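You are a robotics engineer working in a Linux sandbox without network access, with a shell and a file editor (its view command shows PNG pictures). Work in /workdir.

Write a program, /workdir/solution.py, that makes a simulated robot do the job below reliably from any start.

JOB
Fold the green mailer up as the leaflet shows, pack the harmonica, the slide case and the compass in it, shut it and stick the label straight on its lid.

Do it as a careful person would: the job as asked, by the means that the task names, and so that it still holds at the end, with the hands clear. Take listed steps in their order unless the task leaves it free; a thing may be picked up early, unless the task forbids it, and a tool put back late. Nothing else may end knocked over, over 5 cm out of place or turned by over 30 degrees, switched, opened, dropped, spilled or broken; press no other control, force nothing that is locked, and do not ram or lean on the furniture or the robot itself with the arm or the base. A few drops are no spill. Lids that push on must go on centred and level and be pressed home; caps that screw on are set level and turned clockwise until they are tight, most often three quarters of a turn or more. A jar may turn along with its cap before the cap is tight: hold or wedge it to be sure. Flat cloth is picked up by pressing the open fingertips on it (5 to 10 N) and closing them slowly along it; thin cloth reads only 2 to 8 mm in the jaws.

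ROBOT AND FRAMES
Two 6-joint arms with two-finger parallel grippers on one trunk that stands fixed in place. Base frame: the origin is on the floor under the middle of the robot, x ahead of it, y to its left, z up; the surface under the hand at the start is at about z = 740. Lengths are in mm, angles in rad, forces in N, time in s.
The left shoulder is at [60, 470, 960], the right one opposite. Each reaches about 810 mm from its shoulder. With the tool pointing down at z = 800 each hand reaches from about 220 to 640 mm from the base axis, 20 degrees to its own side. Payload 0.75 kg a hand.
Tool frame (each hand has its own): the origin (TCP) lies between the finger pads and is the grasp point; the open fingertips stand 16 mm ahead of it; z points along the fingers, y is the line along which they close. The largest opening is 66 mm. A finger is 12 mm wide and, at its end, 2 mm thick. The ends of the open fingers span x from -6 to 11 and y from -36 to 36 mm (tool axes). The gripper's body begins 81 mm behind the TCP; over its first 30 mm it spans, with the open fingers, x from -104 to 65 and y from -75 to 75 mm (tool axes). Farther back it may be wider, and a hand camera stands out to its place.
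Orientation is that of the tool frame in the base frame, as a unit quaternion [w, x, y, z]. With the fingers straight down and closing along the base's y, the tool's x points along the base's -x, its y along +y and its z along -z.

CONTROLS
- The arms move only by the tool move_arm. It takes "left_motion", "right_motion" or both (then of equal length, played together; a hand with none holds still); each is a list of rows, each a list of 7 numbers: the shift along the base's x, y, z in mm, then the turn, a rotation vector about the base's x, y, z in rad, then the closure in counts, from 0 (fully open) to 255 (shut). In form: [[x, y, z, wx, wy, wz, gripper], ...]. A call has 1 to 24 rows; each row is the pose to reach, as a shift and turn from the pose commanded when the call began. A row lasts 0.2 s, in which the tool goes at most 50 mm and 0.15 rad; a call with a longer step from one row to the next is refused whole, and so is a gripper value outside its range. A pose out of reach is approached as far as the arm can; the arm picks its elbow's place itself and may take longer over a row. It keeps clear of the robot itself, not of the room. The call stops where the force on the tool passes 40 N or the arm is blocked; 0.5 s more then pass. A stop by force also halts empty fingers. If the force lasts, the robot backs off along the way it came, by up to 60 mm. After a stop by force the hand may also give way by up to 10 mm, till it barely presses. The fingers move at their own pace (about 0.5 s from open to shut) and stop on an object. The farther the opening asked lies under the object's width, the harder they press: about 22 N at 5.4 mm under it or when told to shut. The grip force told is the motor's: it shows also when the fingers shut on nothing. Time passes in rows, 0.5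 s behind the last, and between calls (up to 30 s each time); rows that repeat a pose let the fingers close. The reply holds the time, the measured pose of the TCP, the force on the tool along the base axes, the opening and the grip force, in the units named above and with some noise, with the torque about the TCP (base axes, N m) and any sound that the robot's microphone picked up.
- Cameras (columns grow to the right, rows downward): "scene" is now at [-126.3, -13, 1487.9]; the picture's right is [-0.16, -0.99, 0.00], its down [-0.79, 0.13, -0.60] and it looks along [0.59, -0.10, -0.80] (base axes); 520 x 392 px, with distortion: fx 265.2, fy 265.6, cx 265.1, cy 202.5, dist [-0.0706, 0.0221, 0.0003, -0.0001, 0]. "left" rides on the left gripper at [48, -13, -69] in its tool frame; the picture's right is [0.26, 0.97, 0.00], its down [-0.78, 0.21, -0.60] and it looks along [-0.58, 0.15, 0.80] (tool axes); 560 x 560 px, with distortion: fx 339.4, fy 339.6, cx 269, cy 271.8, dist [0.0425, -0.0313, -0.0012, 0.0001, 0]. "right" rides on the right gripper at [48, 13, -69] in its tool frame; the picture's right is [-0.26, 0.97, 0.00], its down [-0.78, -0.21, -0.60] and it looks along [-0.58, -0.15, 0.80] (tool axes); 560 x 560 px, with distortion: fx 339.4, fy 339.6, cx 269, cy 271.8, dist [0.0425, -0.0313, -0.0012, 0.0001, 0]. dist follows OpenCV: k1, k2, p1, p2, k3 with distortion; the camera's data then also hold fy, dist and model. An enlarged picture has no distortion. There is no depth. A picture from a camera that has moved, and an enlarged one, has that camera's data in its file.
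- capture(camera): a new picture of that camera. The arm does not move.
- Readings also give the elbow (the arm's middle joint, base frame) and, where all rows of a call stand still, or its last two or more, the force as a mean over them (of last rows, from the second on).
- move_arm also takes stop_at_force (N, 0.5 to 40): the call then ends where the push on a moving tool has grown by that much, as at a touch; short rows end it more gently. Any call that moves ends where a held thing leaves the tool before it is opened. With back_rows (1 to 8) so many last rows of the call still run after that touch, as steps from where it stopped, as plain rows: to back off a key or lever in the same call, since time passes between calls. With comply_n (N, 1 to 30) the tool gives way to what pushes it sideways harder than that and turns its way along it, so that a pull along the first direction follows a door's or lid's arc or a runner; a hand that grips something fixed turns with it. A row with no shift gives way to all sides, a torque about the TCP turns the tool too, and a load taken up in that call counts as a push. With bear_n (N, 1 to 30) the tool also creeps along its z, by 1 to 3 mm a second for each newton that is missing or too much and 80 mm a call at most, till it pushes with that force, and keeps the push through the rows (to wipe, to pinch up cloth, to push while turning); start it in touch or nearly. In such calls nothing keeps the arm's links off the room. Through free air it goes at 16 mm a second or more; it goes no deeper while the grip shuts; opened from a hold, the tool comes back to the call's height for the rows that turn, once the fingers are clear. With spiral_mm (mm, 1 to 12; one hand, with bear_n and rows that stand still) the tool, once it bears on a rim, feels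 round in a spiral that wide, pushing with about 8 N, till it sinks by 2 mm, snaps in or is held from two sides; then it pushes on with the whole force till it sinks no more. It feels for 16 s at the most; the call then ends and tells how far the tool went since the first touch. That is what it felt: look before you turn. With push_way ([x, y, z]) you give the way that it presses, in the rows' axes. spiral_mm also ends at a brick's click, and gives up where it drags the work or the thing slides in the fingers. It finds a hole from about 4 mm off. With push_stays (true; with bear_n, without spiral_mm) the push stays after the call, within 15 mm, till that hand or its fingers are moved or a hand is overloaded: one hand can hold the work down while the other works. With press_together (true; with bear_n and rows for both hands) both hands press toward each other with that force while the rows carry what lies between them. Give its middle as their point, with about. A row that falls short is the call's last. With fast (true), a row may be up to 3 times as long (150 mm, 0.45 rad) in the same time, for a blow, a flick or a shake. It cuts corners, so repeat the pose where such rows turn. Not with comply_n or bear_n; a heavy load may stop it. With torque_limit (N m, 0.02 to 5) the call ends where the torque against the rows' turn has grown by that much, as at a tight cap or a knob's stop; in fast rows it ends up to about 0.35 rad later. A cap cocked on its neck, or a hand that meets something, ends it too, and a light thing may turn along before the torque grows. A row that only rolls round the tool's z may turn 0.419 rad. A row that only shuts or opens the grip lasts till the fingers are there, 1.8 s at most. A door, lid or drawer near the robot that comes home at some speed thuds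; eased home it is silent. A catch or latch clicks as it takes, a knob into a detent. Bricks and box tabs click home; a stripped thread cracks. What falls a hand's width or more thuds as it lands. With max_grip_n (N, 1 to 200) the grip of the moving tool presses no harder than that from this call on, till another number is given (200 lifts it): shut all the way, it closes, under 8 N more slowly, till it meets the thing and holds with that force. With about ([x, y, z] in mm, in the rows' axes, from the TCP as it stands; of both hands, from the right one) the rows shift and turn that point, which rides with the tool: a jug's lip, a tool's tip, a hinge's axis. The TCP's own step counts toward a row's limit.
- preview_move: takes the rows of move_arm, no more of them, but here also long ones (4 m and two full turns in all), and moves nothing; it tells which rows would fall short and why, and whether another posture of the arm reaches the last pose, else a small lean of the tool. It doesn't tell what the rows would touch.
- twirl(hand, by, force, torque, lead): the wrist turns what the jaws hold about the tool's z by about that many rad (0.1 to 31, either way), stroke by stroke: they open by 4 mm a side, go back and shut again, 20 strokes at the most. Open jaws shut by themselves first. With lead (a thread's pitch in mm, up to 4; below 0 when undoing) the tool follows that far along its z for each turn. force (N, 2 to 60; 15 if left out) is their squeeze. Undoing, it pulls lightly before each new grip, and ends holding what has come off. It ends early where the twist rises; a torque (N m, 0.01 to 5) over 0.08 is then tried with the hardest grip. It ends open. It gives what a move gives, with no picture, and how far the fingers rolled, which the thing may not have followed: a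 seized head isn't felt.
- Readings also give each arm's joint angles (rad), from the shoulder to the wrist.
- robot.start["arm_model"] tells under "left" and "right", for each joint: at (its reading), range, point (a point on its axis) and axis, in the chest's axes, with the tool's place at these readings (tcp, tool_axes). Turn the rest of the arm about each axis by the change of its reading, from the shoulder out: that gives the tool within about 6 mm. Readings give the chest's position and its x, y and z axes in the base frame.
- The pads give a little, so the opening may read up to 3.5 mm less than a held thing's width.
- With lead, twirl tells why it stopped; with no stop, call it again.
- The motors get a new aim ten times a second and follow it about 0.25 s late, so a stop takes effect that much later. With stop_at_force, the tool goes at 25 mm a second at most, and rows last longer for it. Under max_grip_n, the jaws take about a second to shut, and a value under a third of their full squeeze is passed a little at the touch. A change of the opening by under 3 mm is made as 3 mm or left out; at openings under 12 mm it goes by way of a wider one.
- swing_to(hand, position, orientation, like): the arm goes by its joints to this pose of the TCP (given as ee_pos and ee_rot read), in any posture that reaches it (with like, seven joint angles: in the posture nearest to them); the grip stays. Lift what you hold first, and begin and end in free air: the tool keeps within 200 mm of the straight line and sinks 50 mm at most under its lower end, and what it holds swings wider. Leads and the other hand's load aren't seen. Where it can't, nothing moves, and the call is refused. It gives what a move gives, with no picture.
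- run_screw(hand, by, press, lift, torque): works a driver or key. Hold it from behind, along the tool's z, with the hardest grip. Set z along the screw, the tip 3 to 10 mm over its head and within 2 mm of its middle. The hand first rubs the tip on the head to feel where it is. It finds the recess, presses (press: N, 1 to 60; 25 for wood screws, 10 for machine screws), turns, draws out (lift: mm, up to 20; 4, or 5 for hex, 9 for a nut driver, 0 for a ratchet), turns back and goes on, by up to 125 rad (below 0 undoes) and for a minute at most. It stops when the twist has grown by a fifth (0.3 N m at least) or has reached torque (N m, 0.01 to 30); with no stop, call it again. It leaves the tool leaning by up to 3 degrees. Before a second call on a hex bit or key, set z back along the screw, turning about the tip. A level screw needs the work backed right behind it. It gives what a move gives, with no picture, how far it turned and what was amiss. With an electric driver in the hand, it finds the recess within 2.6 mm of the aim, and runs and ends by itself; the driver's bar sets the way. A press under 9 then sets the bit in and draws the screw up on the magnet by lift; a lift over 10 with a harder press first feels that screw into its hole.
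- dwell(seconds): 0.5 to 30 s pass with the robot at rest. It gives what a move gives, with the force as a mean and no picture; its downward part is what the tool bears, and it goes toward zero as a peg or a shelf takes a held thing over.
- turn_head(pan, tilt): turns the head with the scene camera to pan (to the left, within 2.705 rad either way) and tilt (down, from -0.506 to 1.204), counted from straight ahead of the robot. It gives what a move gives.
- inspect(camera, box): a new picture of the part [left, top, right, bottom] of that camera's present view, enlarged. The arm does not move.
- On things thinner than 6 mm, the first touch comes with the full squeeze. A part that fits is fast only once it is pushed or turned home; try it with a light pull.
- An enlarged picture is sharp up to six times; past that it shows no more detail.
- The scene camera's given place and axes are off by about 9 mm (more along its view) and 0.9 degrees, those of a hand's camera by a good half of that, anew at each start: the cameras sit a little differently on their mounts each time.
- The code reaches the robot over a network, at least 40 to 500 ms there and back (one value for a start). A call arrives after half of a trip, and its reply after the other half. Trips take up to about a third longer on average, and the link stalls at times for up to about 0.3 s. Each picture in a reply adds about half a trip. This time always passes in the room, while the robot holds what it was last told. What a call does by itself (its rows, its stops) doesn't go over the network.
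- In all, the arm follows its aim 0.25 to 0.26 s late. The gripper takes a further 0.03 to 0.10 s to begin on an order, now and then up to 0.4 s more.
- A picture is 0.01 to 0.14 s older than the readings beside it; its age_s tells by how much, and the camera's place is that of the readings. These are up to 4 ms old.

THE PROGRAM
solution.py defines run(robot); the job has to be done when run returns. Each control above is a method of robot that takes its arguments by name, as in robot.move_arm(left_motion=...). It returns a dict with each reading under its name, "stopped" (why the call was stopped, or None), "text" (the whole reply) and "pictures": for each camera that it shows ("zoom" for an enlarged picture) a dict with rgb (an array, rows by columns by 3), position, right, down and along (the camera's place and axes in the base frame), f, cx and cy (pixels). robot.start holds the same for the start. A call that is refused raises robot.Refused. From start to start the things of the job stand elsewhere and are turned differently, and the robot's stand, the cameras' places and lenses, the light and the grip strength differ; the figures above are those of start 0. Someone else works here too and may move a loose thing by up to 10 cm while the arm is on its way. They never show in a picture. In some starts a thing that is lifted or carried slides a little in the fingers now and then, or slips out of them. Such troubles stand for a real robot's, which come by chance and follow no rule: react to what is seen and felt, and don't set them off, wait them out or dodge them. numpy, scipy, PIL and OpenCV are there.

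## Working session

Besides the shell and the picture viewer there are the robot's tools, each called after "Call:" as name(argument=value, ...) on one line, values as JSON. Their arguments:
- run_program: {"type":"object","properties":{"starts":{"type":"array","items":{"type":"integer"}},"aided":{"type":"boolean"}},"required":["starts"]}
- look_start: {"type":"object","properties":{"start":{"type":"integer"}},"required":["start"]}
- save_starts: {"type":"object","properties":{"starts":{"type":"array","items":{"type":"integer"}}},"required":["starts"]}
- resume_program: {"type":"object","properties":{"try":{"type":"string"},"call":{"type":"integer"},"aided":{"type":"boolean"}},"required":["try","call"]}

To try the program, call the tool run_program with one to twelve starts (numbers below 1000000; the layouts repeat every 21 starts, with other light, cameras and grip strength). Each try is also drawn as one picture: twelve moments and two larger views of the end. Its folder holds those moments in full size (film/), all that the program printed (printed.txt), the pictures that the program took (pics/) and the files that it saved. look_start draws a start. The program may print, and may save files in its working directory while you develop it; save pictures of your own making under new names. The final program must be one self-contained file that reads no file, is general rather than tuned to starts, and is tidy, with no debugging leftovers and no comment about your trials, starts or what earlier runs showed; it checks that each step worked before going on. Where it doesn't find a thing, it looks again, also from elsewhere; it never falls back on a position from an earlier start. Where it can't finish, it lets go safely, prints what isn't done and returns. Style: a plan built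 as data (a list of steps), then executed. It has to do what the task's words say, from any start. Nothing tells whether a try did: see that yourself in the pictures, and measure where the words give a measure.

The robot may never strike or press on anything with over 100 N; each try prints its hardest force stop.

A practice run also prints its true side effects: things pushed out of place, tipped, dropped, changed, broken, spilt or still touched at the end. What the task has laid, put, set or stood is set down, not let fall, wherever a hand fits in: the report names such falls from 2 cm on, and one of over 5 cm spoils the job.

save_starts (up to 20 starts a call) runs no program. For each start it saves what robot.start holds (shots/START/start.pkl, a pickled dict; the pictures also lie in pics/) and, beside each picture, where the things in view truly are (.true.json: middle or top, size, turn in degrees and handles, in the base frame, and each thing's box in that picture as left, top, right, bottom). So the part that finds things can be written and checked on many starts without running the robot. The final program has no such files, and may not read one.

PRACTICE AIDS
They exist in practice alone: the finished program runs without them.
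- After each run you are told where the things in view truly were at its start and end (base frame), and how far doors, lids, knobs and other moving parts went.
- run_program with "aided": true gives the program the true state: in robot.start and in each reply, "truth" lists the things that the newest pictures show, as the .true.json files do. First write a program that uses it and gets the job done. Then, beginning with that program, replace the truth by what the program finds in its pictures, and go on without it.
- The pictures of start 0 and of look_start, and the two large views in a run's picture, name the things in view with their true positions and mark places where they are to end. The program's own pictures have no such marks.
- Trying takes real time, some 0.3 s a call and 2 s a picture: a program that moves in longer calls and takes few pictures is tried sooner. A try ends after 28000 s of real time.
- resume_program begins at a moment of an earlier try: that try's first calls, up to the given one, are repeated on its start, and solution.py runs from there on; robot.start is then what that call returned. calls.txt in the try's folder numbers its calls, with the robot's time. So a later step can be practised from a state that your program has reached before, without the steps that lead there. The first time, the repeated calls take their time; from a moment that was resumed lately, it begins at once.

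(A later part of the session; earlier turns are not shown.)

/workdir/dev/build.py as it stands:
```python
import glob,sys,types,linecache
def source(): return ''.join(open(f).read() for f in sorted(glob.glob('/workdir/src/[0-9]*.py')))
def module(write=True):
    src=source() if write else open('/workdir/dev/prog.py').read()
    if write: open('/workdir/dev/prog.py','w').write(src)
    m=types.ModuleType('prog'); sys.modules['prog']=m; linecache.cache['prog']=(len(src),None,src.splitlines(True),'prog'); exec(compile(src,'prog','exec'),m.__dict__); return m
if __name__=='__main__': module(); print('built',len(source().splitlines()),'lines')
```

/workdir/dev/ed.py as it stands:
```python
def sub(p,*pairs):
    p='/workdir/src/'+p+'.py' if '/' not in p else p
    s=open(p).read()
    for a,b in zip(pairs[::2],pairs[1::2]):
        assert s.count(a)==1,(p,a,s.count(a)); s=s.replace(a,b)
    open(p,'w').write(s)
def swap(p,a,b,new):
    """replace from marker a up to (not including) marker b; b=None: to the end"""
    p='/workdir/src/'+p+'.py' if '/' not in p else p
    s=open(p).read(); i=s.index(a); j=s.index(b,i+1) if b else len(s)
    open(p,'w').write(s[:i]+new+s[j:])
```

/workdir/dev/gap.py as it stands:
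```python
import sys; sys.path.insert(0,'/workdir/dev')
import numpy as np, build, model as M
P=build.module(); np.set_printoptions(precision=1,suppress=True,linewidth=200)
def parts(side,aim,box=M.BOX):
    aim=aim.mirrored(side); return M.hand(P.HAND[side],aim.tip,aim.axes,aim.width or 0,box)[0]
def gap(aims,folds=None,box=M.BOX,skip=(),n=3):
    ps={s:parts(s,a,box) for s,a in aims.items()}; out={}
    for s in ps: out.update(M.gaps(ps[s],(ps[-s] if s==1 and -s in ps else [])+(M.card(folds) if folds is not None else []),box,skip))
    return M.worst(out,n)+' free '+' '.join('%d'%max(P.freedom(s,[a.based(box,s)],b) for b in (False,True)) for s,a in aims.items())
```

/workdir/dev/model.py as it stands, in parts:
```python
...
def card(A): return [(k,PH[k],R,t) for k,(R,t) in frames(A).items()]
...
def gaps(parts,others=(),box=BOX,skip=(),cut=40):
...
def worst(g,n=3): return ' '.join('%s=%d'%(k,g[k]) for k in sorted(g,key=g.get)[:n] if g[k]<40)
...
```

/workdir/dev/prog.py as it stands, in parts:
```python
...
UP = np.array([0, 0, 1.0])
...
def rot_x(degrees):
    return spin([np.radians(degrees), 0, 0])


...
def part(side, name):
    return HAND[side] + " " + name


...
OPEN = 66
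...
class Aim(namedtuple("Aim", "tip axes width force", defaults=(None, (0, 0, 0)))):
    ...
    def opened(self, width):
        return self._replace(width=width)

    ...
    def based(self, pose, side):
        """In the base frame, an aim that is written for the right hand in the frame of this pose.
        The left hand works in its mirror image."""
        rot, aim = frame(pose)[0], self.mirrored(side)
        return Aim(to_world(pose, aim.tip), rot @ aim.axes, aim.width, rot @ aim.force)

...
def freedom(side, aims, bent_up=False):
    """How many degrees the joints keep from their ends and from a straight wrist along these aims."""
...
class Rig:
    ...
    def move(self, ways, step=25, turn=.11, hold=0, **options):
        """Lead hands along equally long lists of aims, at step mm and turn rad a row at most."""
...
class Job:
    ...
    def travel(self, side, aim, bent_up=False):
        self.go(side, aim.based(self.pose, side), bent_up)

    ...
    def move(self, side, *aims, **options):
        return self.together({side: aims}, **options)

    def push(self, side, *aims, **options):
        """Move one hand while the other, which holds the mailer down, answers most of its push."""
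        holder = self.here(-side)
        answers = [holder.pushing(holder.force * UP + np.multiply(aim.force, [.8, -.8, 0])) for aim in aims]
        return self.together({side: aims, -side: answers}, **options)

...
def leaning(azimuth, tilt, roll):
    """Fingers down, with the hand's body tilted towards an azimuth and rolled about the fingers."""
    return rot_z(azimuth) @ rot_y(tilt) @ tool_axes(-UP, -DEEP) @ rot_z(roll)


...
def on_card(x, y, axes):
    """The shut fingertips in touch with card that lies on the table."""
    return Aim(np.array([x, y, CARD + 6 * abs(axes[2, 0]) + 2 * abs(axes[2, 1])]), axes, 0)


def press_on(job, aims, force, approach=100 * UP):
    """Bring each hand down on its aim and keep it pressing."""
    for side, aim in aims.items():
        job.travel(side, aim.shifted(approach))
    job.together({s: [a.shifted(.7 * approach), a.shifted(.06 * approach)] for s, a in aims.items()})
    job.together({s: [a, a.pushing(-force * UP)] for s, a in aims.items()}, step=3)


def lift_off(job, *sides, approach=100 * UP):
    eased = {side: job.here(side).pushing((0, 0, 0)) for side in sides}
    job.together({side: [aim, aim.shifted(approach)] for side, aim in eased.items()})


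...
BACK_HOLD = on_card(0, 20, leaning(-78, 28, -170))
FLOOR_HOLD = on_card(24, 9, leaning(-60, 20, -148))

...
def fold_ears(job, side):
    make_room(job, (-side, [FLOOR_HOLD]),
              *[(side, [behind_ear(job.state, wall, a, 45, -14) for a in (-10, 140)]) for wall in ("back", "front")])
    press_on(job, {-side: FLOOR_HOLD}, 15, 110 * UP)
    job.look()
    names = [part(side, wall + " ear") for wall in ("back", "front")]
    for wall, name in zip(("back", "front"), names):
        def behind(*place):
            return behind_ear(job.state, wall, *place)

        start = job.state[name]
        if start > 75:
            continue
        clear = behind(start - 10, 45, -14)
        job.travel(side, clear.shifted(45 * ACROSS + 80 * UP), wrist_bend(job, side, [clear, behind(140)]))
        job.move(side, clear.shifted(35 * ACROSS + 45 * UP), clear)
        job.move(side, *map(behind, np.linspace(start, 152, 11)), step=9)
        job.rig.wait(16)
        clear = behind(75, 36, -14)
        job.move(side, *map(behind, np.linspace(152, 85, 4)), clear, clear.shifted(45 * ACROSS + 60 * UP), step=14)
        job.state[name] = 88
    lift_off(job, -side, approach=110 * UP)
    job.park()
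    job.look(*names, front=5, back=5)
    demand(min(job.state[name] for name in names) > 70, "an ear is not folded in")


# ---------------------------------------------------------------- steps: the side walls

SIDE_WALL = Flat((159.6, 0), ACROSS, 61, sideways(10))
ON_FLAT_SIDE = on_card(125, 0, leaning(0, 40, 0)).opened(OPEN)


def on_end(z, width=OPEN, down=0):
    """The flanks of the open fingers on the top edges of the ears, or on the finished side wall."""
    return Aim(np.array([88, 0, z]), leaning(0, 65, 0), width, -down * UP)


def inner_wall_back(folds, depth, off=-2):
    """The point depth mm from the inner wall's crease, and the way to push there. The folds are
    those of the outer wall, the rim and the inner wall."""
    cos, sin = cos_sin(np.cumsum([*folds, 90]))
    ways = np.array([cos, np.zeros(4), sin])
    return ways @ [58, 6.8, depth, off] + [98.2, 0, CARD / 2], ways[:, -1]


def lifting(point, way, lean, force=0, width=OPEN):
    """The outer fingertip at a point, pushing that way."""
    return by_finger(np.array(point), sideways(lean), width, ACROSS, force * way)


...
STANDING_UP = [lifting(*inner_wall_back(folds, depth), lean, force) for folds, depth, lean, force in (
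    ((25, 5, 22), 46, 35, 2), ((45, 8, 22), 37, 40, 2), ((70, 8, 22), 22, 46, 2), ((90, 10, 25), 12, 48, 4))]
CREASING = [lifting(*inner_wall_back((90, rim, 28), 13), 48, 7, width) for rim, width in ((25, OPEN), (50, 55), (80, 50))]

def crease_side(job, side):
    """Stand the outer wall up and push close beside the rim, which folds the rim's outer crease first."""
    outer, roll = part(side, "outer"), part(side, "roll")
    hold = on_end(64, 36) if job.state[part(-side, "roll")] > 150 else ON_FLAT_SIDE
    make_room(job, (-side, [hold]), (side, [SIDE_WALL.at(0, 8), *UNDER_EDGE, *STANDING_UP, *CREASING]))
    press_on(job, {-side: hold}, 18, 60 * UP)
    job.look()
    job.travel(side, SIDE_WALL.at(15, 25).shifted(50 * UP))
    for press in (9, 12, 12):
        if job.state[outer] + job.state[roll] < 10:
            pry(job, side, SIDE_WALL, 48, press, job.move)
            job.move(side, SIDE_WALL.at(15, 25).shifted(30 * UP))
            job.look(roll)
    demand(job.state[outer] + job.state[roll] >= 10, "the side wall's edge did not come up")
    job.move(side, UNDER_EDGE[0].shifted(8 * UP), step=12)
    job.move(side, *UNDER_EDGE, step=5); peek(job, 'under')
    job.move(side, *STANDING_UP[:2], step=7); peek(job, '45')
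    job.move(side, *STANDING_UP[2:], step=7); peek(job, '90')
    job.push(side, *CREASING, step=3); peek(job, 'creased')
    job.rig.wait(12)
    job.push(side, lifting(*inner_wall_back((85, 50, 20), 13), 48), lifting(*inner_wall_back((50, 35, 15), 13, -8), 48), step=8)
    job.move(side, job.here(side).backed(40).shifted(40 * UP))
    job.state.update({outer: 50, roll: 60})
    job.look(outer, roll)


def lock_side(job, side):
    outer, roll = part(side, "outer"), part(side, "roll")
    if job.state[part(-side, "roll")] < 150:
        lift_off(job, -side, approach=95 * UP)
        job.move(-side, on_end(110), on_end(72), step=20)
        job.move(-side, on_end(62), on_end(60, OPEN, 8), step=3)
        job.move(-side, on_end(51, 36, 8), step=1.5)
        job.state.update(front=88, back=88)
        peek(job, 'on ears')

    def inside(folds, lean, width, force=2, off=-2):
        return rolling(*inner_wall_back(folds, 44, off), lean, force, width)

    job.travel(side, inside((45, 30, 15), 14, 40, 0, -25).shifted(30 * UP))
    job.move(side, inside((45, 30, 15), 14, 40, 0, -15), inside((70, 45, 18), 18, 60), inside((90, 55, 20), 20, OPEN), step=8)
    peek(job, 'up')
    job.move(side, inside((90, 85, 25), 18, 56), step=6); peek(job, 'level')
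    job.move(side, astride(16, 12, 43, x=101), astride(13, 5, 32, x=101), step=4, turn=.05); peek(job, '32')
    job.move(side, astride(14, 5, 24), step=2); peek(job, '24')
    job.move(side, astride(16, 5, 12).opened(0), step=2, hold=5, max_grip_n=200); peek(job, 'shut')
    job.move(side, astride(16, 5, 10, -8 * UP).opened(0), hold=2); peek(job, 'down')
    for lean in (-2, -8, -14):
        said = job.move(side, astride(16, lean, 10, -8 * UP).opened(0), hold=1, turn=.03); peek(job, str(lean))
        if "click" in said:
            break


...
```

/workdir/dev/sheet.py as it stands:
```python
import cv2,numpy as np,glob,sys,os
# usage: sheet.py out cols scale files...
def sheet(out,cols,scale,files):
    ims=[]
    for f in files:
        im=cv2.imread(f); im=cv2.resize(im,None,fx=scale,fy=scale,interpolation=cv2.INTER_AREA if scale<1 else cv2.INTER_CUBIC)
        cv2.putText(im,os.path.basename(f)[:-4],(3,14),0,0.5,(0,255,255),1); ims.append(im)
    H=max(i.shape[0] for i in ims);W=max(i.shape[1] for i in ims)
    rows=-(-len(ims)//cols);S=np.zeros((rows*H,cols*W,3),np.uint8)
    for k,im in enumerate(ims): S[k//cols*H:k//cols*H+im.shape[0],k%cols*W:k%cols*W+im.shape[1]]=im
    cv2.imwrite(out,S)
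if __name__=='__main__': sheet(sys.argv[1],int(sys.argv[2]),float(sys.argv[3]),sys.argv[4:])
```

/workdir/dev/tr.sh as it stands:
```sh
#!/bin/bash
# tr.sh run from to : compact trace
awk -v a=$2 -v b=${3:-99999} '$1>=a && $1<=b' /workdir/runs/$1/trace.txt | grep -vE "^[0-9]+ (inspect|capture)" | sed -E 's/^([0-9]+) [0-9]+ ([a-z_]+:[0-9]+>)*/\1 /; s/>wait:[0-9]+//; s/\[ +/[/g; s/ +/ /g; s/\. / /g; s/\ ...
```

Call:
resume_program(try="083_start11", call=225, aided=true)

```text
start 11: the program ran to its end; ended at 624 s after 57 calls; force stops 0; side effects: ml box right back ear is still touched; ml box right side is still touched; ml box right roll is still touched; ml box right inner is still touched; ml box left front ear is still touched; ml box left back ear is still touched; picture: runs/084_start11/film.png
truly, at the start (base frame, mm): green mailer middle [356.0, -4.0, 741.0], turned -90.0 degrees; harmonica middle [379.0, -297.0, 757.0], turned 5.0 degrees; green mailer inside top [360.0, -4.0, 743.0], turned -90.0 degrees; slide case middle [365.0, -468.0, 756.0], turned 6.0 degrees; compass middle [402.0, -382.0, 756.0], turned -18.0 degrees; label middle [367.0, 372.0, 815.0], turned -97.0 degrees; green mailer front wall middle [271.0, -4.0, 741.0], turned to 0.0 degrees (shut 90.0, open 0.0); green mailer left front ear middle [272.0, 116.0, 741.0], turned to -0.0 degrees (shut 90.0, open 0.0); green mailer left outer wall middle [357.0, 123.0, 741.0], turned to -0.0 degrees (shut 90.0, open 0.0); green mailer right front ear middle [271.0, -123.0, 741.0], turned to -0.0 degrees (shut 90.0, open 0.0); green mailer back wall middle [442.0, -5.0, 741.0], turned to -0.0 degrees (shut 90.0, open 0.0); green mailer right outer wall middle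 [355.0, -132.0, 741.0], turned to -0.0 degrees (shut 90.0, open 0.0); green mailer left wall top middle [357.0, 156.0, 741.0], turned to 0.0 degrees (shut 90.0, open 0.0); green mailer left back ear middle [441.0, 115.0, 741.0], turned to 0.0 degrees (shut 90.0, open 0.0); green mailer right wall top middle [355.0, -164.0, 741.0], turned to 0.0 degrees (shut 90.0, open 0.0); green mailer left inner wall middle [357.0, 187.0, 741.0], turned to 0.0 degrees (shut 90.0, open 0.0)
truly, at the end (base frame, mm): green mailer middle [395.0, 23.0, 741.0], turned -87.0 degrees; harmonica middle [379.0, -297.0, 757.0], turned 5.0 degrees; green mailer inside top [399.0, 23.0, 743.0], turned -87.0 degrees; slide case middle [365.0, -468.0, 756.0], turned 6.0 degrees; compass middle [402.0, -382.0, 756.0], turned -18.0 degrees; label middle [367.0, 372.0, 815.0], turned -97.0 degrees; green mailer right wall top middle [400.0, -74.0, 803.0], turned to 8.4 degrees (shut 90.0, open 0.0); green mailer right inner wall middle [399.0, -69.0, 834.0], turned to 0.8 degrees (shut 90.0, open 0.0); green mailer left front ear middle [359.0, 110.0, 769.0], turned to 103.8 degrees (shut 90.0, open 0.0); green mailer left back ear middle [426.0, 114.0, 771.0], turned to 102.3 degrees (shut 90.0, open 0.0); green mailer left outer wall middle [389.0, 150.0, 743.0], turned to 3.4 degrees (shut 90.0, open 0.0); green mailer left lid wing middle [457.0, 134.0, 855.0], turned to 0.0 degrees (shut 90.0, open 0.0); green mailer left wall top middle [388.0, 182.0, 745.0], turned to 0.2 degrees (shut 90.0, open 0.0); green mailer front wall middle [339.0, 20.0, 770.0], turned to 91.3 degrees (shut 90.0, open 0.0); green mailer back wall middle [454.0, 25.0, 771.0], turned to 85.0 degrees (shut 90.0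, open 0.0); green mailer left inner wall middle [386.0, 214.0, 747.0], turned to -0.0 degrees (shut 90.0, open 0.0)
truly, parts that move: green mailer front wall turns from 90 (shut) to 0 (open) degrees: 0 at the start, 0 to 91.3 on the way, 91.3 at the end; green mailer left front ear turns from 90 (shut) to 0 (open) degrees: -0 at the start, -0.9 to 150.5 on the way, 103.8 at the end; green mailer left outer wall turns from 90 (shut) to 0 (open) degrees: -0 at the start, -0 to 15.7 on the way, 3.4 at the end; green mailer right front ear turns from 90 (shut) to 0 (open) degrees: -0 at the start, -0 to 147.7 on the way, 90 at the end; green mailer back wall turns from 90 (shut) to 0 (open) degrees: -0 at the start, -0 to 85 on the way, 85 at the end; green mailer right outer wall turns from 90 (shut) to 0 (open) degrees: -0 at the start, -0 to 97.6 on the way, 90.4 at the end; green mailer left wall top turns from 90 (shut) to 0 (open) degrees: 0 at the start, 0 to 0.2 on the way, 0.2 at the end; green mailer left back ear turns from 90 (shut) to 0 (open) degrees: 0 at the start, -1.2 to 152.6 on the way, 102.3 at the end
ok to 7 @282 390,12,-88.0 d[-0.1 -0.2  0. ] F=75/72 B=64/? lfe=90/89 lbe=92/90 rfe=88/? rbe=91/? ro=51/? rr=6/0+0
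```

```bash
cd /workdir; grep -E "PEEK|LOOK|END|SNAP|click|stopped" runs/084_start11/trace.txt | cut -c1-200
```

```text
225 SNAP 6 crease the right side
226 LOOK 392,8,-88.8 d[0.1 0.1 0.2] F=75/? B=64/? lfe=90/90 lbe=92/? rfe=88/88 rbe=91/? rr=0/1+0 
232 LOOK 391,9,-88.4 d[-0.  -0.4  0.6] F=75/74 B=64/66 lfe=90/90 lbe=92/91 rfe=88/? rbe=91/? 
242 LOOK 391,11,-88.2 d[ 0.3 -0.2 -0.2] F=75/? B=64/? lfe=90/89 lbe=92/91 rfe=88/88 rbe=91/89 rr=21/14+6 
245 PEEK under ri=6 rt=14 lfe=89 rfe=88 lbe=91 ro=2 rbe=89 x=393 y=12 yaw=-88
247 PEEK 45 ri=8 rt=17 lfe=89 lo=15 rfe=88 lbe=91 ro=8 rbe=89 x=393 y=16 yaw=-88 tilt=16
249 PEEK 90 lfe=89 lo=15 rfe=88 lbe=90 ro=73 rbe=89 x=394 y=16 yaw=-88 tilt=15
251 PEEK creased ri=-7 rt=-10 lfe=89 rfe=125 lbe=90 ro=97 rbe=110 x=394 y=12 yaw=-88
255 LOOK 390,12,-88.0 d[-0.1 -0.2  0. ] F=75/72 B=64/? lfe=90/89 lbe=92/90 rfe=88/? rbe=91/? ro=51/? rr=6/0+0 
255 END 6 crease the right side True 390,12,-88.0 d[-0.1 -0.2  0. ] F=75/72 B=64/? lfe=90/89 lbe=92/90 rfe=88/? rbe=91/? ro=51/? rr=6/0+0
255 SNAP 7 lock the right side
260 PEEK on ears lfe=89 lo=3 lbe=89 F=88 x=393 y=12 yaw=-88
266 PEEK up lfe=90 lo=3 rfe=88 lbe=90 ro=77 rbe=89 x=393 y=12 yaw=-88
268 PEEK level ri=-8 rt=-10 lfe=90 lo=3 rfe=90 lbe=90 ro=90 rbe=90 x=393 y=12 yaw=-88
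270 PEEK 32 ri=-5 rt=-6 lfe=99 lo=3 rfe=96 lbe=97 ro=90 rbe=92 x=396 y=19 yaw=-87
272 PEEK 24 ri=-7 rt=-9 lfe=100 lo=3 rfe=93 lbe=98 ro=90 rbe=91 x=396 y=20 yaw=-87
274 PEEK shut ri=-7 rt=-9 lfe=103 lo=3 rfe=89 lbe=102 ro=90 rbe=89 x=395 y=23 yaw=-87
276 PEEK down ri=-7 rt=-9 lfe=103 lo=3 rfe=89 lbe=102 ro=90 rbe=89 x=395 y=23 yaw=-87
278 PEEK -2 ri=-3 rt=-3 lfe=103 lo=3 rfe=89 lbe=102 ro=90 rbe=89 x=395 y=23 yaw=-87
280 PEEK -8 lfe=103 lo=3 rfe=89 lbe=102 ro=90 rbe=89 x=395 y=23 yaw=-87
282 PEEK -14 rt=8 lfe=103 lo=3 rfe=90 lbe=102 ro=90 rbe=89 x=395 y=23 yaw=-87
282 END 7 lock the right side True 390,12,-88.0 d[-0.1 -0.2  0. ] F=75/72 B=64/? lfe=90/89 lbe=92/90 rfe=88/? rbe=91/? ro=51/? rr=6/0+0
282 SNAP end
```

```bash
cd /workdir; ls runs/084_start11/pics | tr '\n' ' '; python3 dev/sheet.py pics/a.png 4 0.5 $(ls runs/084_start11/pics/*zoom.png | tail -n +4 | head -8); dev/tr.sh 084_start11 243 255
```

```text
270_zoom.json 270_zoom.png 271_zoom.json 271_zoom.png 278_zoom.json 278_zoom.png 288_zoom.json 288_zoom.png 292_zoom.json 292_zoom.png 294_zoom.json 294_zoom.png 296_zoom.json 296_zoom.png 298_zoom.json 298_zoom.png 302_zoom.json 302_zoom.png 308_zoom.json 308_zoom.png 314_zoom.json 314_zoom.png 316_zoom.json 316_zoom.png 318_zoom.json 318_zoom.png 320_zoom.json 320_zoom.png 323_zoom.json 323_zoom.png 325_zoom.json 325_zoom.png 327_zoom.json 327_zoom.png 329_zoom.json 329_zoom.png 331_zoom.json 331_zoom.png 243 crease_side:1474 |r [200 0 20] e[-0.5 -0.3 -2.4] f[-1 1 3] w66/0 
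244 crease_side:1475 |r [179 0 37] e[0.8 -0.2 0.1] f[-3 6 -5] w66/0 
245 PEEK under ri=6 rt=14 lfe=89 rfe=88 lbe=91 ro=2 rbe=89 x=393 y=12 yaw=-88
246 crease_side:1476 |r [129 0 105] e[-0.7 0.1 1 ] f[2 -1 -4] w66/0 
247 PEEK 45 ri=8 rt=17 lfe=89 lo=15 rfe=88 lbe=91 ro=8 rbe=89 x=393 y=16 yaw=-88 tilt=16
248 crease_side:1477 |r [72 0 98] e[1.8 -0.5 -3.1] f[8 -5 3] w66/0 
249 PEEK 90 lfe=89 lo=15 rfe=88 lbe=90 ro=73 rbe=89 x=394 y=16 yaw=-88 tilt=15
250 crease_side:1478 |l [-125 2 7] e[-2.6 -0.6 0.3] f[5 2 24] w66/0 |r [76 0 61] e[14.2 0.4 -16.1] f[6 -1 3] w51/3 
251 PEEK creased ri=-7 rt=-10 lfe=89 rfe=125 lbe=90 ro=97 rbe=110 x=394 y=12 yaw=-88
252 wait:373 |l [-126 1 7] e[-3.4 -0.7 0.3] f[4 3 22] w66/0 |r [77 0 58] e[14.9 0.2 -18.6] f[5 -1 2] w50/2 
253 crease_side:1480 |l [-125 1 7] e[-3.2 -0.6 0.4] f[-5 -5 20] w66/0 |r [120 -1 89] e[0.3 -1.4 -2.7] f[-3 6 -3] w66/0 
254 crease_side:1481 |r [150 -1 157] e[0.5 -0.8 -0.9] f[-3 5 -2] w66/0 
255 LOOK 390,12,-88.0 d[-0.1 -0.2 0 ] F=75/72 B=64/? lfe=90/89 lbe=92/90 rfe=88/? rbe=91/? ro=51/? rr=6/0+0 
255 END 6 crease the right side True 390,12,-88.0 d[-0.1 -0.2 0 ] F=75/72 B=64/? lfe=90/89 lbe=92/90 rfe=88/? rbe=91/? ro=51/? rr=6/0+0
255 SNAP 7 lock the right side
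```

View /workdir/pics/a.png

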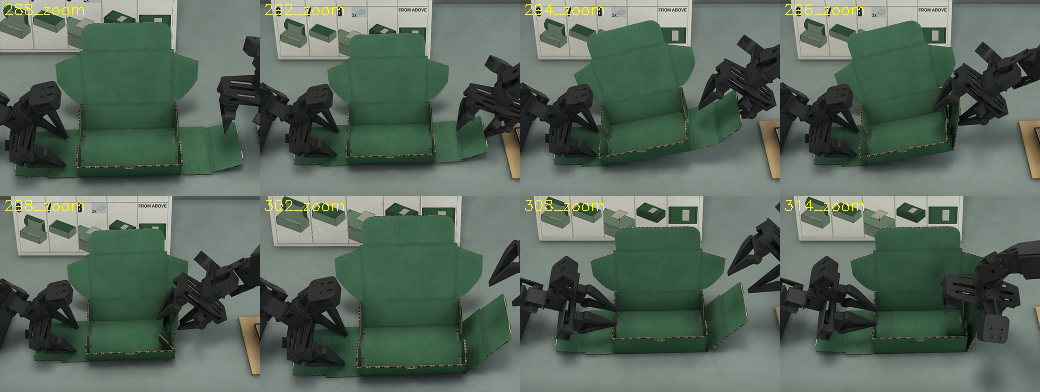

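```bash
cd /workdir; cat > /tmp/g.py <<'EOF'
import sys; sys.path.insert(0,'/workdir/dev')
from gap import *
import gap as G
from prog import *
box=(385,10,-np.pi/2)
near=[p for a in STANDING_UP[-1:]+CREASING[::2] for p in G.parts(1,a,box)]
cards=M.card(dict(F=90,B=90,fe=90,be=90))+M.card(dict(F=72,B=80,fe=85,be=85))[1:2]
cards=[c for c in cards if c[0] not in('base','lo','lt','li','ro','rt','ri','rfe','rbe','rw')]
res=[]
for x in (30,42,54):
 for fw in (6,14):
  for tilt in (5,15,25):
   for roll in (-180,-160,-135,-110,-90,135,160):
    a=on_card(x,0,rot_x(fw)@leaning(0,tilt,roll))
    fr=min(freedom(s,[a.based((bx,by*s,-np.pi/2),s)]) for s in (-1,) for bx in (350,410) for by in (-60,0,100))
    if fr<12: continue
    g=M.gaps(G.parts(-1,a,box),near+cards,box)
    res.append((min(g.values()),x,fw,tilt,roll,int(fr),M.worst(g,4)))
for r in sorted(res)[::-1][:12]: print(r)
EOF
time python3 /tmp/g.py
```

```text
(np.float64(7.203909656346432), 42, 14, 15, -90, 12, 'l:f-/lfe=7 l:cam/L=13 l:f-/lbe=13 l:cam/lw=14')
(np.float64(3.3850286157298797), 42, 14, 15, -180, 12, 'l:rail/L=3 l:rail/lw=3 l:f+/lfe=4 l:f-/lfe=11')
(np.float64(0.226867999516966), 42, 14, 15, 160, 12, 'l:f+/lfe=0 l:rail/L=1 l:f+/lbe=13 l:rail/lfe=13')
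(np.float64(0.03863666616653916), 42, 14, 15, -110, 12, 'l:f-/lfe=0 l:cam/L=12 l:cam/lw=16 l:f+/F=18')
(np.float64(-1.3187371475403453), 30, 6, 25, 160, 12, 'l:rail/L=-1 l:f+/lfe=0 l:rail/lw=4 l:f-/lbe=10')
(np.float64(-1.5177098296815785), 42, 6, 25, -160, 14, 'l:rail/lw=-1 l:f-/lbe=0 l:f+/lfe=0 l:rail/L=0')
(np.float64(-2.2772119939604636), 54, 14, 15, -90, 14, 'l:f-/lfe=-2 l:f-/lbe=7 l:cam/lw=14 l:cam/L=14')
(np.float64(-3.412236867866202), 54, 14, 15, 135, 14, 'l:d405/lw=-3 l:f+/lfe=-1 l:f+/lbe=6 l:rail/L=11')
(np.float64(-4.745393252887137), 54, 14, 15, 160, 14, 'l:f+/lfe=-4 l:rail/L=1 l:rail/lw=5 l:f-/lbe=7')
(np.float64(-5.135735780696418), 42, 6, 25, 160, 14, 'l:rail/lw=-5 l:f+/lfe=-4 l:rail/L=-3 l:f-/lbe=4')
(np.float64(-5.274402896698438), 54, 14, 15, -180, 14, 'l:f+/lfe=-5 l:rail/lw=3 l:rail/L=4 l:f-/lfe=4')
(np.float64(-5.527378672229842), 54, 6, 25, 135, 16, 'l:f+/lfe=-5 l:f+/lbe=-3 l:rail/L=0 l:d405/lw=1')
real	0m0.899s
user	0m0.900s
sys	0m0.106s
```

```bash
cd /workdir; cat > /tmp/g.py <<'EOF'
import sys; sys.path.insert(0,'/workdir/dev')
from gap import *
import gap as G
from prog import *
box=(385,10,-np.pi/2)
for lean in (48,56):
  for f,w in (((90,10,25),66),((90,25,28),66),((90,45,28),40),((90,75,28),20)):
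    a=lifting(*inner_wall_back(f,12),lean,0,w)
    print(lean,f,gap({1:a,-1:FLOOR_HOLD},dict(F=90,B=90,fe=90,be=90,ro=f[0],rt=f[1],ri=f[2]),box,skip=('l:f+/base','l:f-/base','r:f+/ri'),n=7))
near=[p for f,w in (((90,10,25),66),((90,25,28),66),((90,45,28),40),((90,75,28),20)) for p in G.parts(1,lifting(*inner_wall_back(f,12),52,0,w),box)]
cards=M.card(dict(F=90,B=90,fe=90,be=90,lo=90,lt=80,li=100))+M.card(dict(F=72,B=80,fe=85,be=85))[1:2]
cards=[c for c in cards if c[0] not in('base','ro','rt','ri','rfe','rbe','rw')]
rng=np.random.default_rng(0)
def score(v):
    a=on_card(v[0],v[1],leaning(*v[2:]))
    fr=min(freedom(-1,[a.based((bx,by,-np.pi/2),-1)]) for bx,by in ((360,0),(400,0),(380,60),(380,100)))
    g=M.gaps(G.parts(-1,a,box),near+cards,box)
    return min(min(g.values()),fr-4),fr,M.worst(g,5)
v=np.array([24,9,-60,20,-148.]); best=score(v)
for i in range(700):
    u=v+rng.normal(size=5)*[4,4,10,2,8]*rng.choice([.3,1]); s=score(u)
    if s[0]>best[0]: v,best=u,s
print(v,best)
EOF
time python3 /tmp/g.py
```

```text
48 (90, 10, 25) r:f-/ri=0 r:f-/rt=9 l:cam/L=13 r:f+/l:rail=13 l:f-/F=13 l:f+/F=14 r:f-/ro=16 free 37 26
48 (90, 25, 28) r:f-/ri=0 r:f-/rt=9 r:f+/l:rail=10 l:rail/ri=12 l:cam/L=13 r:f-/ro=13 l:f-/F=13 free 37 26
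48 (90, 45, 28) r:f-/ri=0 r:f-/rt=6 r:f-/ro=10 l:cam/L=13 l:f-/F=13 l:f+/F=14 r:d405/rw=14 free 37 26
48 (90, 75, 28) r:f-/ri=-1 r:f-/rt=1 r:f-/ro=4 r:f-/rfe=12 r:f-/rbe=12 r:d405/rw=12 l:cam/L=13 free 36 26
56 (90, 10, 25) r:f-/ri=0 r:f-/rt=9 l:cam/L=13 l:f-/F=13 l:f+/F=14 r:f-/ro=16 l:rail/F=16 free 40 26
56 (90, 25, 28) r:f-/ri=0 r:f-/rt=7 l:rail/ri=12 l:cam/L=13 r:f-/ro=13 l:f-/F=13 l:f+/F=14 free 39 26
56 (90, 45, 28) r:f-/ri=0 r:f-/rt=4 r:f-/ro=9 l:cam/L=13 l:f-/F=13 l:f+/F=14 l:rail/ri=15 free 37 26
56 (90, 75, 28) r:f-/ri=-1 r:f-/rt=0 r:f-/ro=2 r:f-/rfe=10 r:f-/rbe=10 r:d405/rw=12 l:cam/L=13 free 34 26
[  33.9   -2.   -69.7   18.1 -158.2] (np.float64(20.847562940634326), np.float64(24.847562940634326), 'l:f-/F=21 l:rail/lt=21 l:f-/li=21 l:rail/li=21 l:rail/lo=21')
real	0m4.362s
user	0m4.526s
sys	0m0.036s
```

```bash
cd /workdir; python3 - <<'EOF'
import sys; sys.path.insert(0,'/workdir/dev')
from ed import *
sub('65_walls','on_card(24, 9, leaning(-60, 20, -148))','on_card(34, -2, leaning(-70, 18, -158))')
sub('70_sides','ON_FLAT_SIDE = on_card(125, 0, leaning(0, 40, 0)).opened(OPEN)\n','',
 '((70, 8, 22), 22, 46, 2), ((90, 10, 25), 12, 48, 4))]','((70, 8, 22), 22, 48, 2), ((90, 10, 25), 12, 52, 4))]',
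 '13), 48, 7, width) for rim, width in ((25, OPEN), (50, 55), (80, 50))]','13), 52, 7, width) for rim, width in ((25, OPEN), (45, 50), (75, 25))]',
 '''    hold = on_end(64, 36) if job.state[part(-side, "roll")] > 150 else ON_FLAT_SIDE
''','', '(-side, [hold])','(-side, [FLOOR_HOLD])','{-side: hold}, 18, 60 * UP)','{-side: FLOOR_HOLD}, 18, 110 * UP)',
 '''job.push(side, lifting(*inner_wall_back((85, 50, 20), 13), 48), lifting(*inner_wall_back((50, 35, 15), 13, -8), 48), step=8)''',
 '''job.push(side, lifting(*inner_wall_back((85, 50, 20), 13), 52, 0, 45), lifting(*inner_wall_back((50, 35, 15), 13, -8), 52), step=8)''',
 '''    if job.state[part(-side, "roll")] < 150:
        lift_off(job, -side, approach=95 * UP)
        job.move(-side, on_end(110), on_end(72), step=20)
''','''    lift_off(job, -side, approach=110 * UP)
    if job.state[part(-side, "roll")] > 150:
        press_on(job, {-side: on_end(63, 36)}, 10, 50 * UP)
    else:
        job.travel(-side, on_end(120))
        job.move(-side, on_end(110), on_end(72), step=20)
''')
EOF
python3 dev/build.py
```

```text
built 1561 lines
```

Call:
resume_program(try="083_start11", call=225, aided=true)

```text
start 11: the program ran to its end; ended at 632 s after 61 calls; force stops 0; side effects: ml box right side is still touched; ml box right inner is still touched; ml box left front ear is still touched; ml box left back ear is still touched; picture: runs/085_start11/film.png
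truly, at the start (base frame, mm): green mailer middle [356.0, -4.0, 741.0], turned -90.0 degrees; harmonica middle [379.0, -297.0, 757.0], turned 5.0 degrees; green mailer inside top [360.0, -4.0, 743.0], turned -90.0 degrees; slide case middle [365.0, -468.0, 756.0], turned 6.0 degrees; compass middle [402.0, -382.0, 756.0], turned -18.0 degrees; label middle [367.0, 372.0, 815.0], turned -97.0 degrees; green mailer front wall middle [271.0, -4.0, 741.0], turned to 0.0 degrees (shut 90.0, open 0.0); green mailer left front ear middle [272.0, 116.0, 741.0], turned to -0.0 degrees (shut 90.0, open 0.0); green mailer left outer wall middle [357.0, 123.0, 741.0], turned to -0.0 degrees (shut 90.0, open 0.0); green mailer right front ear middle [271.0, -123.0, 741.0], turned to -0.0 degrees (shut 90.0, open 0.0); green mailer back wall middle [442.0, -5.0, 741.0], turned to -0.0 degrees (shut 90.0, open 0.0); green mailer right outer wall middle [355.0, -132.0, 741.0], turned to -0.0 degrees (shut 90.0, open 0.0); green mailer left wall top middle [357.0, 156.0, 741.0], turned to 0.0 degrees (shut 90.0, open 0.0); green mailer left back ear middle [441.0, 115.0, 741.0], turned to 0.0 degrees (shut 90.0, open 0.0); green mailer right wall top middle [355.0, -164.0, 741.0], turned to 0.0 degrees (shut 90.0, open 0.0); green mailer left inner wall middle [357.0, 187.0, 741.0], turned to 0.0 degrees (shut 90.0, open 0.0)
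truly, at the end (base frame, mm): green mailer middle [394.0, 12.0, 741.0], turned -89.0 degrees; harmonica middle [379.0, -297.0, 757.0], turned 5.0 degrees; green mailer inside top [398.0, 12.0, 743.0], turned -89.0 degrees; slide case middle [365.0, -468.0, 756.0], turned 6.0 degrees; compass middle [402.0, -382.0, 756.0], turned -18.0 degrees; label middle [367.0, 372.0, 815.0], turned -97.0 degrees; green mailer right inner wall middle [396.0, -79.0, 772.0], turned to 100.3 degrees (shut 90.0, open 0.0); green mailer right outer wall middle [396.0, -86.0, 771.0], turned to 90.4 degrees (shut 90.0, open 0.0); green mailer right wall top middle [396.0, -82.0, 800.0], turned to 80.1 degrees (shut 90.0, open 0.0); green mailer left front ear middle [360.0, 106.0, 769.0], turned to 90.4 degrees (shut 90.0, open 0.0); green mailer left back ear middle [425.0, 107.0, 770.0], turned to 91.9 degrees (shut 90.0, open 0.0); green mailer left outer wall middle [391.0, 140.0, 742.0], turned to 0.2 degrees (shut 90.0, open 0.0); green mailer left lid wing middle [454.0, 122.0, 855.0], turned to 0.0 degrees (shut 90.0, open 0.0); green mailer left wall top middle [390.0, 172.0, 742.0], turned to -0.0 degrees (shut 90.0, open 0.0); green mailer front wall middle [337.0, 11.0, 770.0], turned to 89.6 degrees (shut 90.0, open 0.0); green mailer right lid wing middle [459.0, -95.0, 855.0], turned to -0.6 degrees (shut 90.0, open 0.0)
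truly, parts that move: green mailer front wall turns from 90 (shut) to 0 (open) degrees: 0 at the start, 0 to 89.6 on the way, 89.6 at the end; green mailer left front ear turns from 90 (shut) to 0 (open) degrees: -0 at the start, -0 to 97.2 on the way, 90.4 at the end; green mailer left outer wall turns from 90 (shut) to 0 (open) degrees: -0 at the start, -0 to 0.5 on the way, 0.2 at the end; green mailer right front ear turns from 90 (shut) to 0 (open) degrees: -0 at the start, -0 to 115.8 on the way, 90 at the end; green mailer back wall turns from 90 (shut) to 0 (open) degrees: -0 at the start, -0 to 87.9 on the way, 87.9 at the end; green mailer right outer wall turns from 90 (shut) to 0 (open) degrees: -0 at the start, -0 to 97.1 on the way, 90.4 at the end; green mailer left wall top turns from 90 (shut) to 0 (open) degrees: 0 at the start, 0 to 0 on the way, -0 at the end; green mailer left back ear turns from 90 (shut) to 0 (open) degrees: 0 at the start, 0 to 97.2 on the way, 91.9 at the end
ok to 7 @286 392,9,-88.4 d[ 0.4 -0.2 -0.4] F=75/71 B=64/65 lfe=90/89 lbe=92/91 lr=0/0+-1 rfe=88/88 rbe=91/? ro=55/? rr=45/31+11
```

```bash
cd /workdir; grep -E "PEEK|LOOK|END|SNAP|click|stopped" runs/085_start11/trace.txt | cut -c1-200
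```

```text
225 SNAP 6 crease the right side
226 LOOK 392,8,-88.8 d[0.1 0.1 0.2] F=75/? B=64/? lfe=90/90 lbe=92/? rfe=88/88 rbe=91/? rr=0/1+0 
232 LOOK 392,7,-88.8 d[0.7 0.1 0.3] F=75/74 B=64/66 lfe=90/89 lbe=92/91 rfe=88/88 rbe=91/89 
242 LOOK 391,9,-88.5 d[-0.1 -0.1 -0.4] F=75/74 B=64/66 lfe=90/89 lbe=92/91 lr=0/0+-1 rfe=88/88 rbe=91/? rr=20/14+4 
245 PEEK under ri=4 rt=16 lfe=89 rfe=88 lbe=91 B=66 F=74 rbe=89 ro=4 x=394 y=10 yaw=-88
247 PEEK 45 ri=12 rt=28 lfe=89 lbe=91 B=66 F=74 rbe=89 ro=41 x=394 y=10 yaw=-88
249 PEEK 90 ri=7 rt=22 lfe=89 rfe=99 lbe=91 B=66 F=74 rbe=97 ro=92 x=394 y=10 yaw=-88
251 PEEK creased ri=17 rt=56 lfe=89 rfe=115 lbe=91 B=67 F=72 rbe=115 ro=97 x=394 y=10 yaw=-88
255 LOOK 392,9,-88.4 d[ 0.4 -0.2 -0.4] F=75/71 B=64/65 lfe=90/89 lbe=92/91 lr=0/0+-1 rfe=88/88 rbe=91/? ro=55/? rr=45/31+11 
255 END 6 crease the right side True 392,9,-88.4 d[ 0.4 -0.2 -0.4] F=75/71 B=64/65 lfe=90/89 lbe=92/91 lr=0/0+-1 rfe=88/88 rbe=91/? ro=55/? rr=45/31+11
255 SNAP 7 lock the right side
264 PEEK on ears ri=11 rt=31 lfe=91 lbe=89 B=87 x=394 y=9 yaw=-88
269 PEEK up ri=20 rt=54 lfe=92 rfe=90 lbe=91 rbe=90 ro=90 x=394 y=9 yaw=-88
271 PEEK level ri=24 rt=87 lfe=93 rfe=90 lbe=92 rbe=90 ro=90 x=394 y=9 yaw=-88
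273 PEEK 32 ri=55 rt=98 lfe=97 rfe=89 lbe=96 rbe=89 ro=88 x=394 y=12 yaw=-89
274 617 lock_side:1505  |r [87 -2 17] e[-1.   1.2  1.7] f[-1  0  0] w28/5 stopped in row 2 (right hand): the held thing left the tool
278 PEEK 24 ri=70 rt=92 lfe=89 rfe=89 lbe=91 rbe=89 ro=88 x=394 y=12 yaw=-89
280 PEEK shut ri=109 rt=70 lfe=90 rfe=89 lbe=92 rbe=89 ro=89 x=394 y=12 yaw=-89
282 PEEK down ri=108 rt=71 lfe=90 rfe=89 lbe=91 rbe=89 ro=89 x=394 y=12 yaw=-89
284 PEEK -2 ri=101 rt=79 lfe=90 rfe=89 lbe=91 rbe=89 ro=90 x=394 y=12 yaw=-89
285 631 lock_side:1509  |r [94 -2 17] e[-1.2  0.7  1.7] f[ 7 -5 12] w10/24 heard: click, click
286 PEEK -8 ri=100 rt=80 lfe=90 rfe=90 lbe=91 rbe=90 ro=90 x=394 y=12 yaw=-89
286 END 7 lock the right side True 392,9,-88.4 d[ 0.4 -0.2 -0.4] F=75/71 B=64/65 lfe=90/89 lbe=92/91 lr=0/0+-1 rfe=88/88 rbe=91/? ro=55/? rr=45/31+11
286 SNAP end
```

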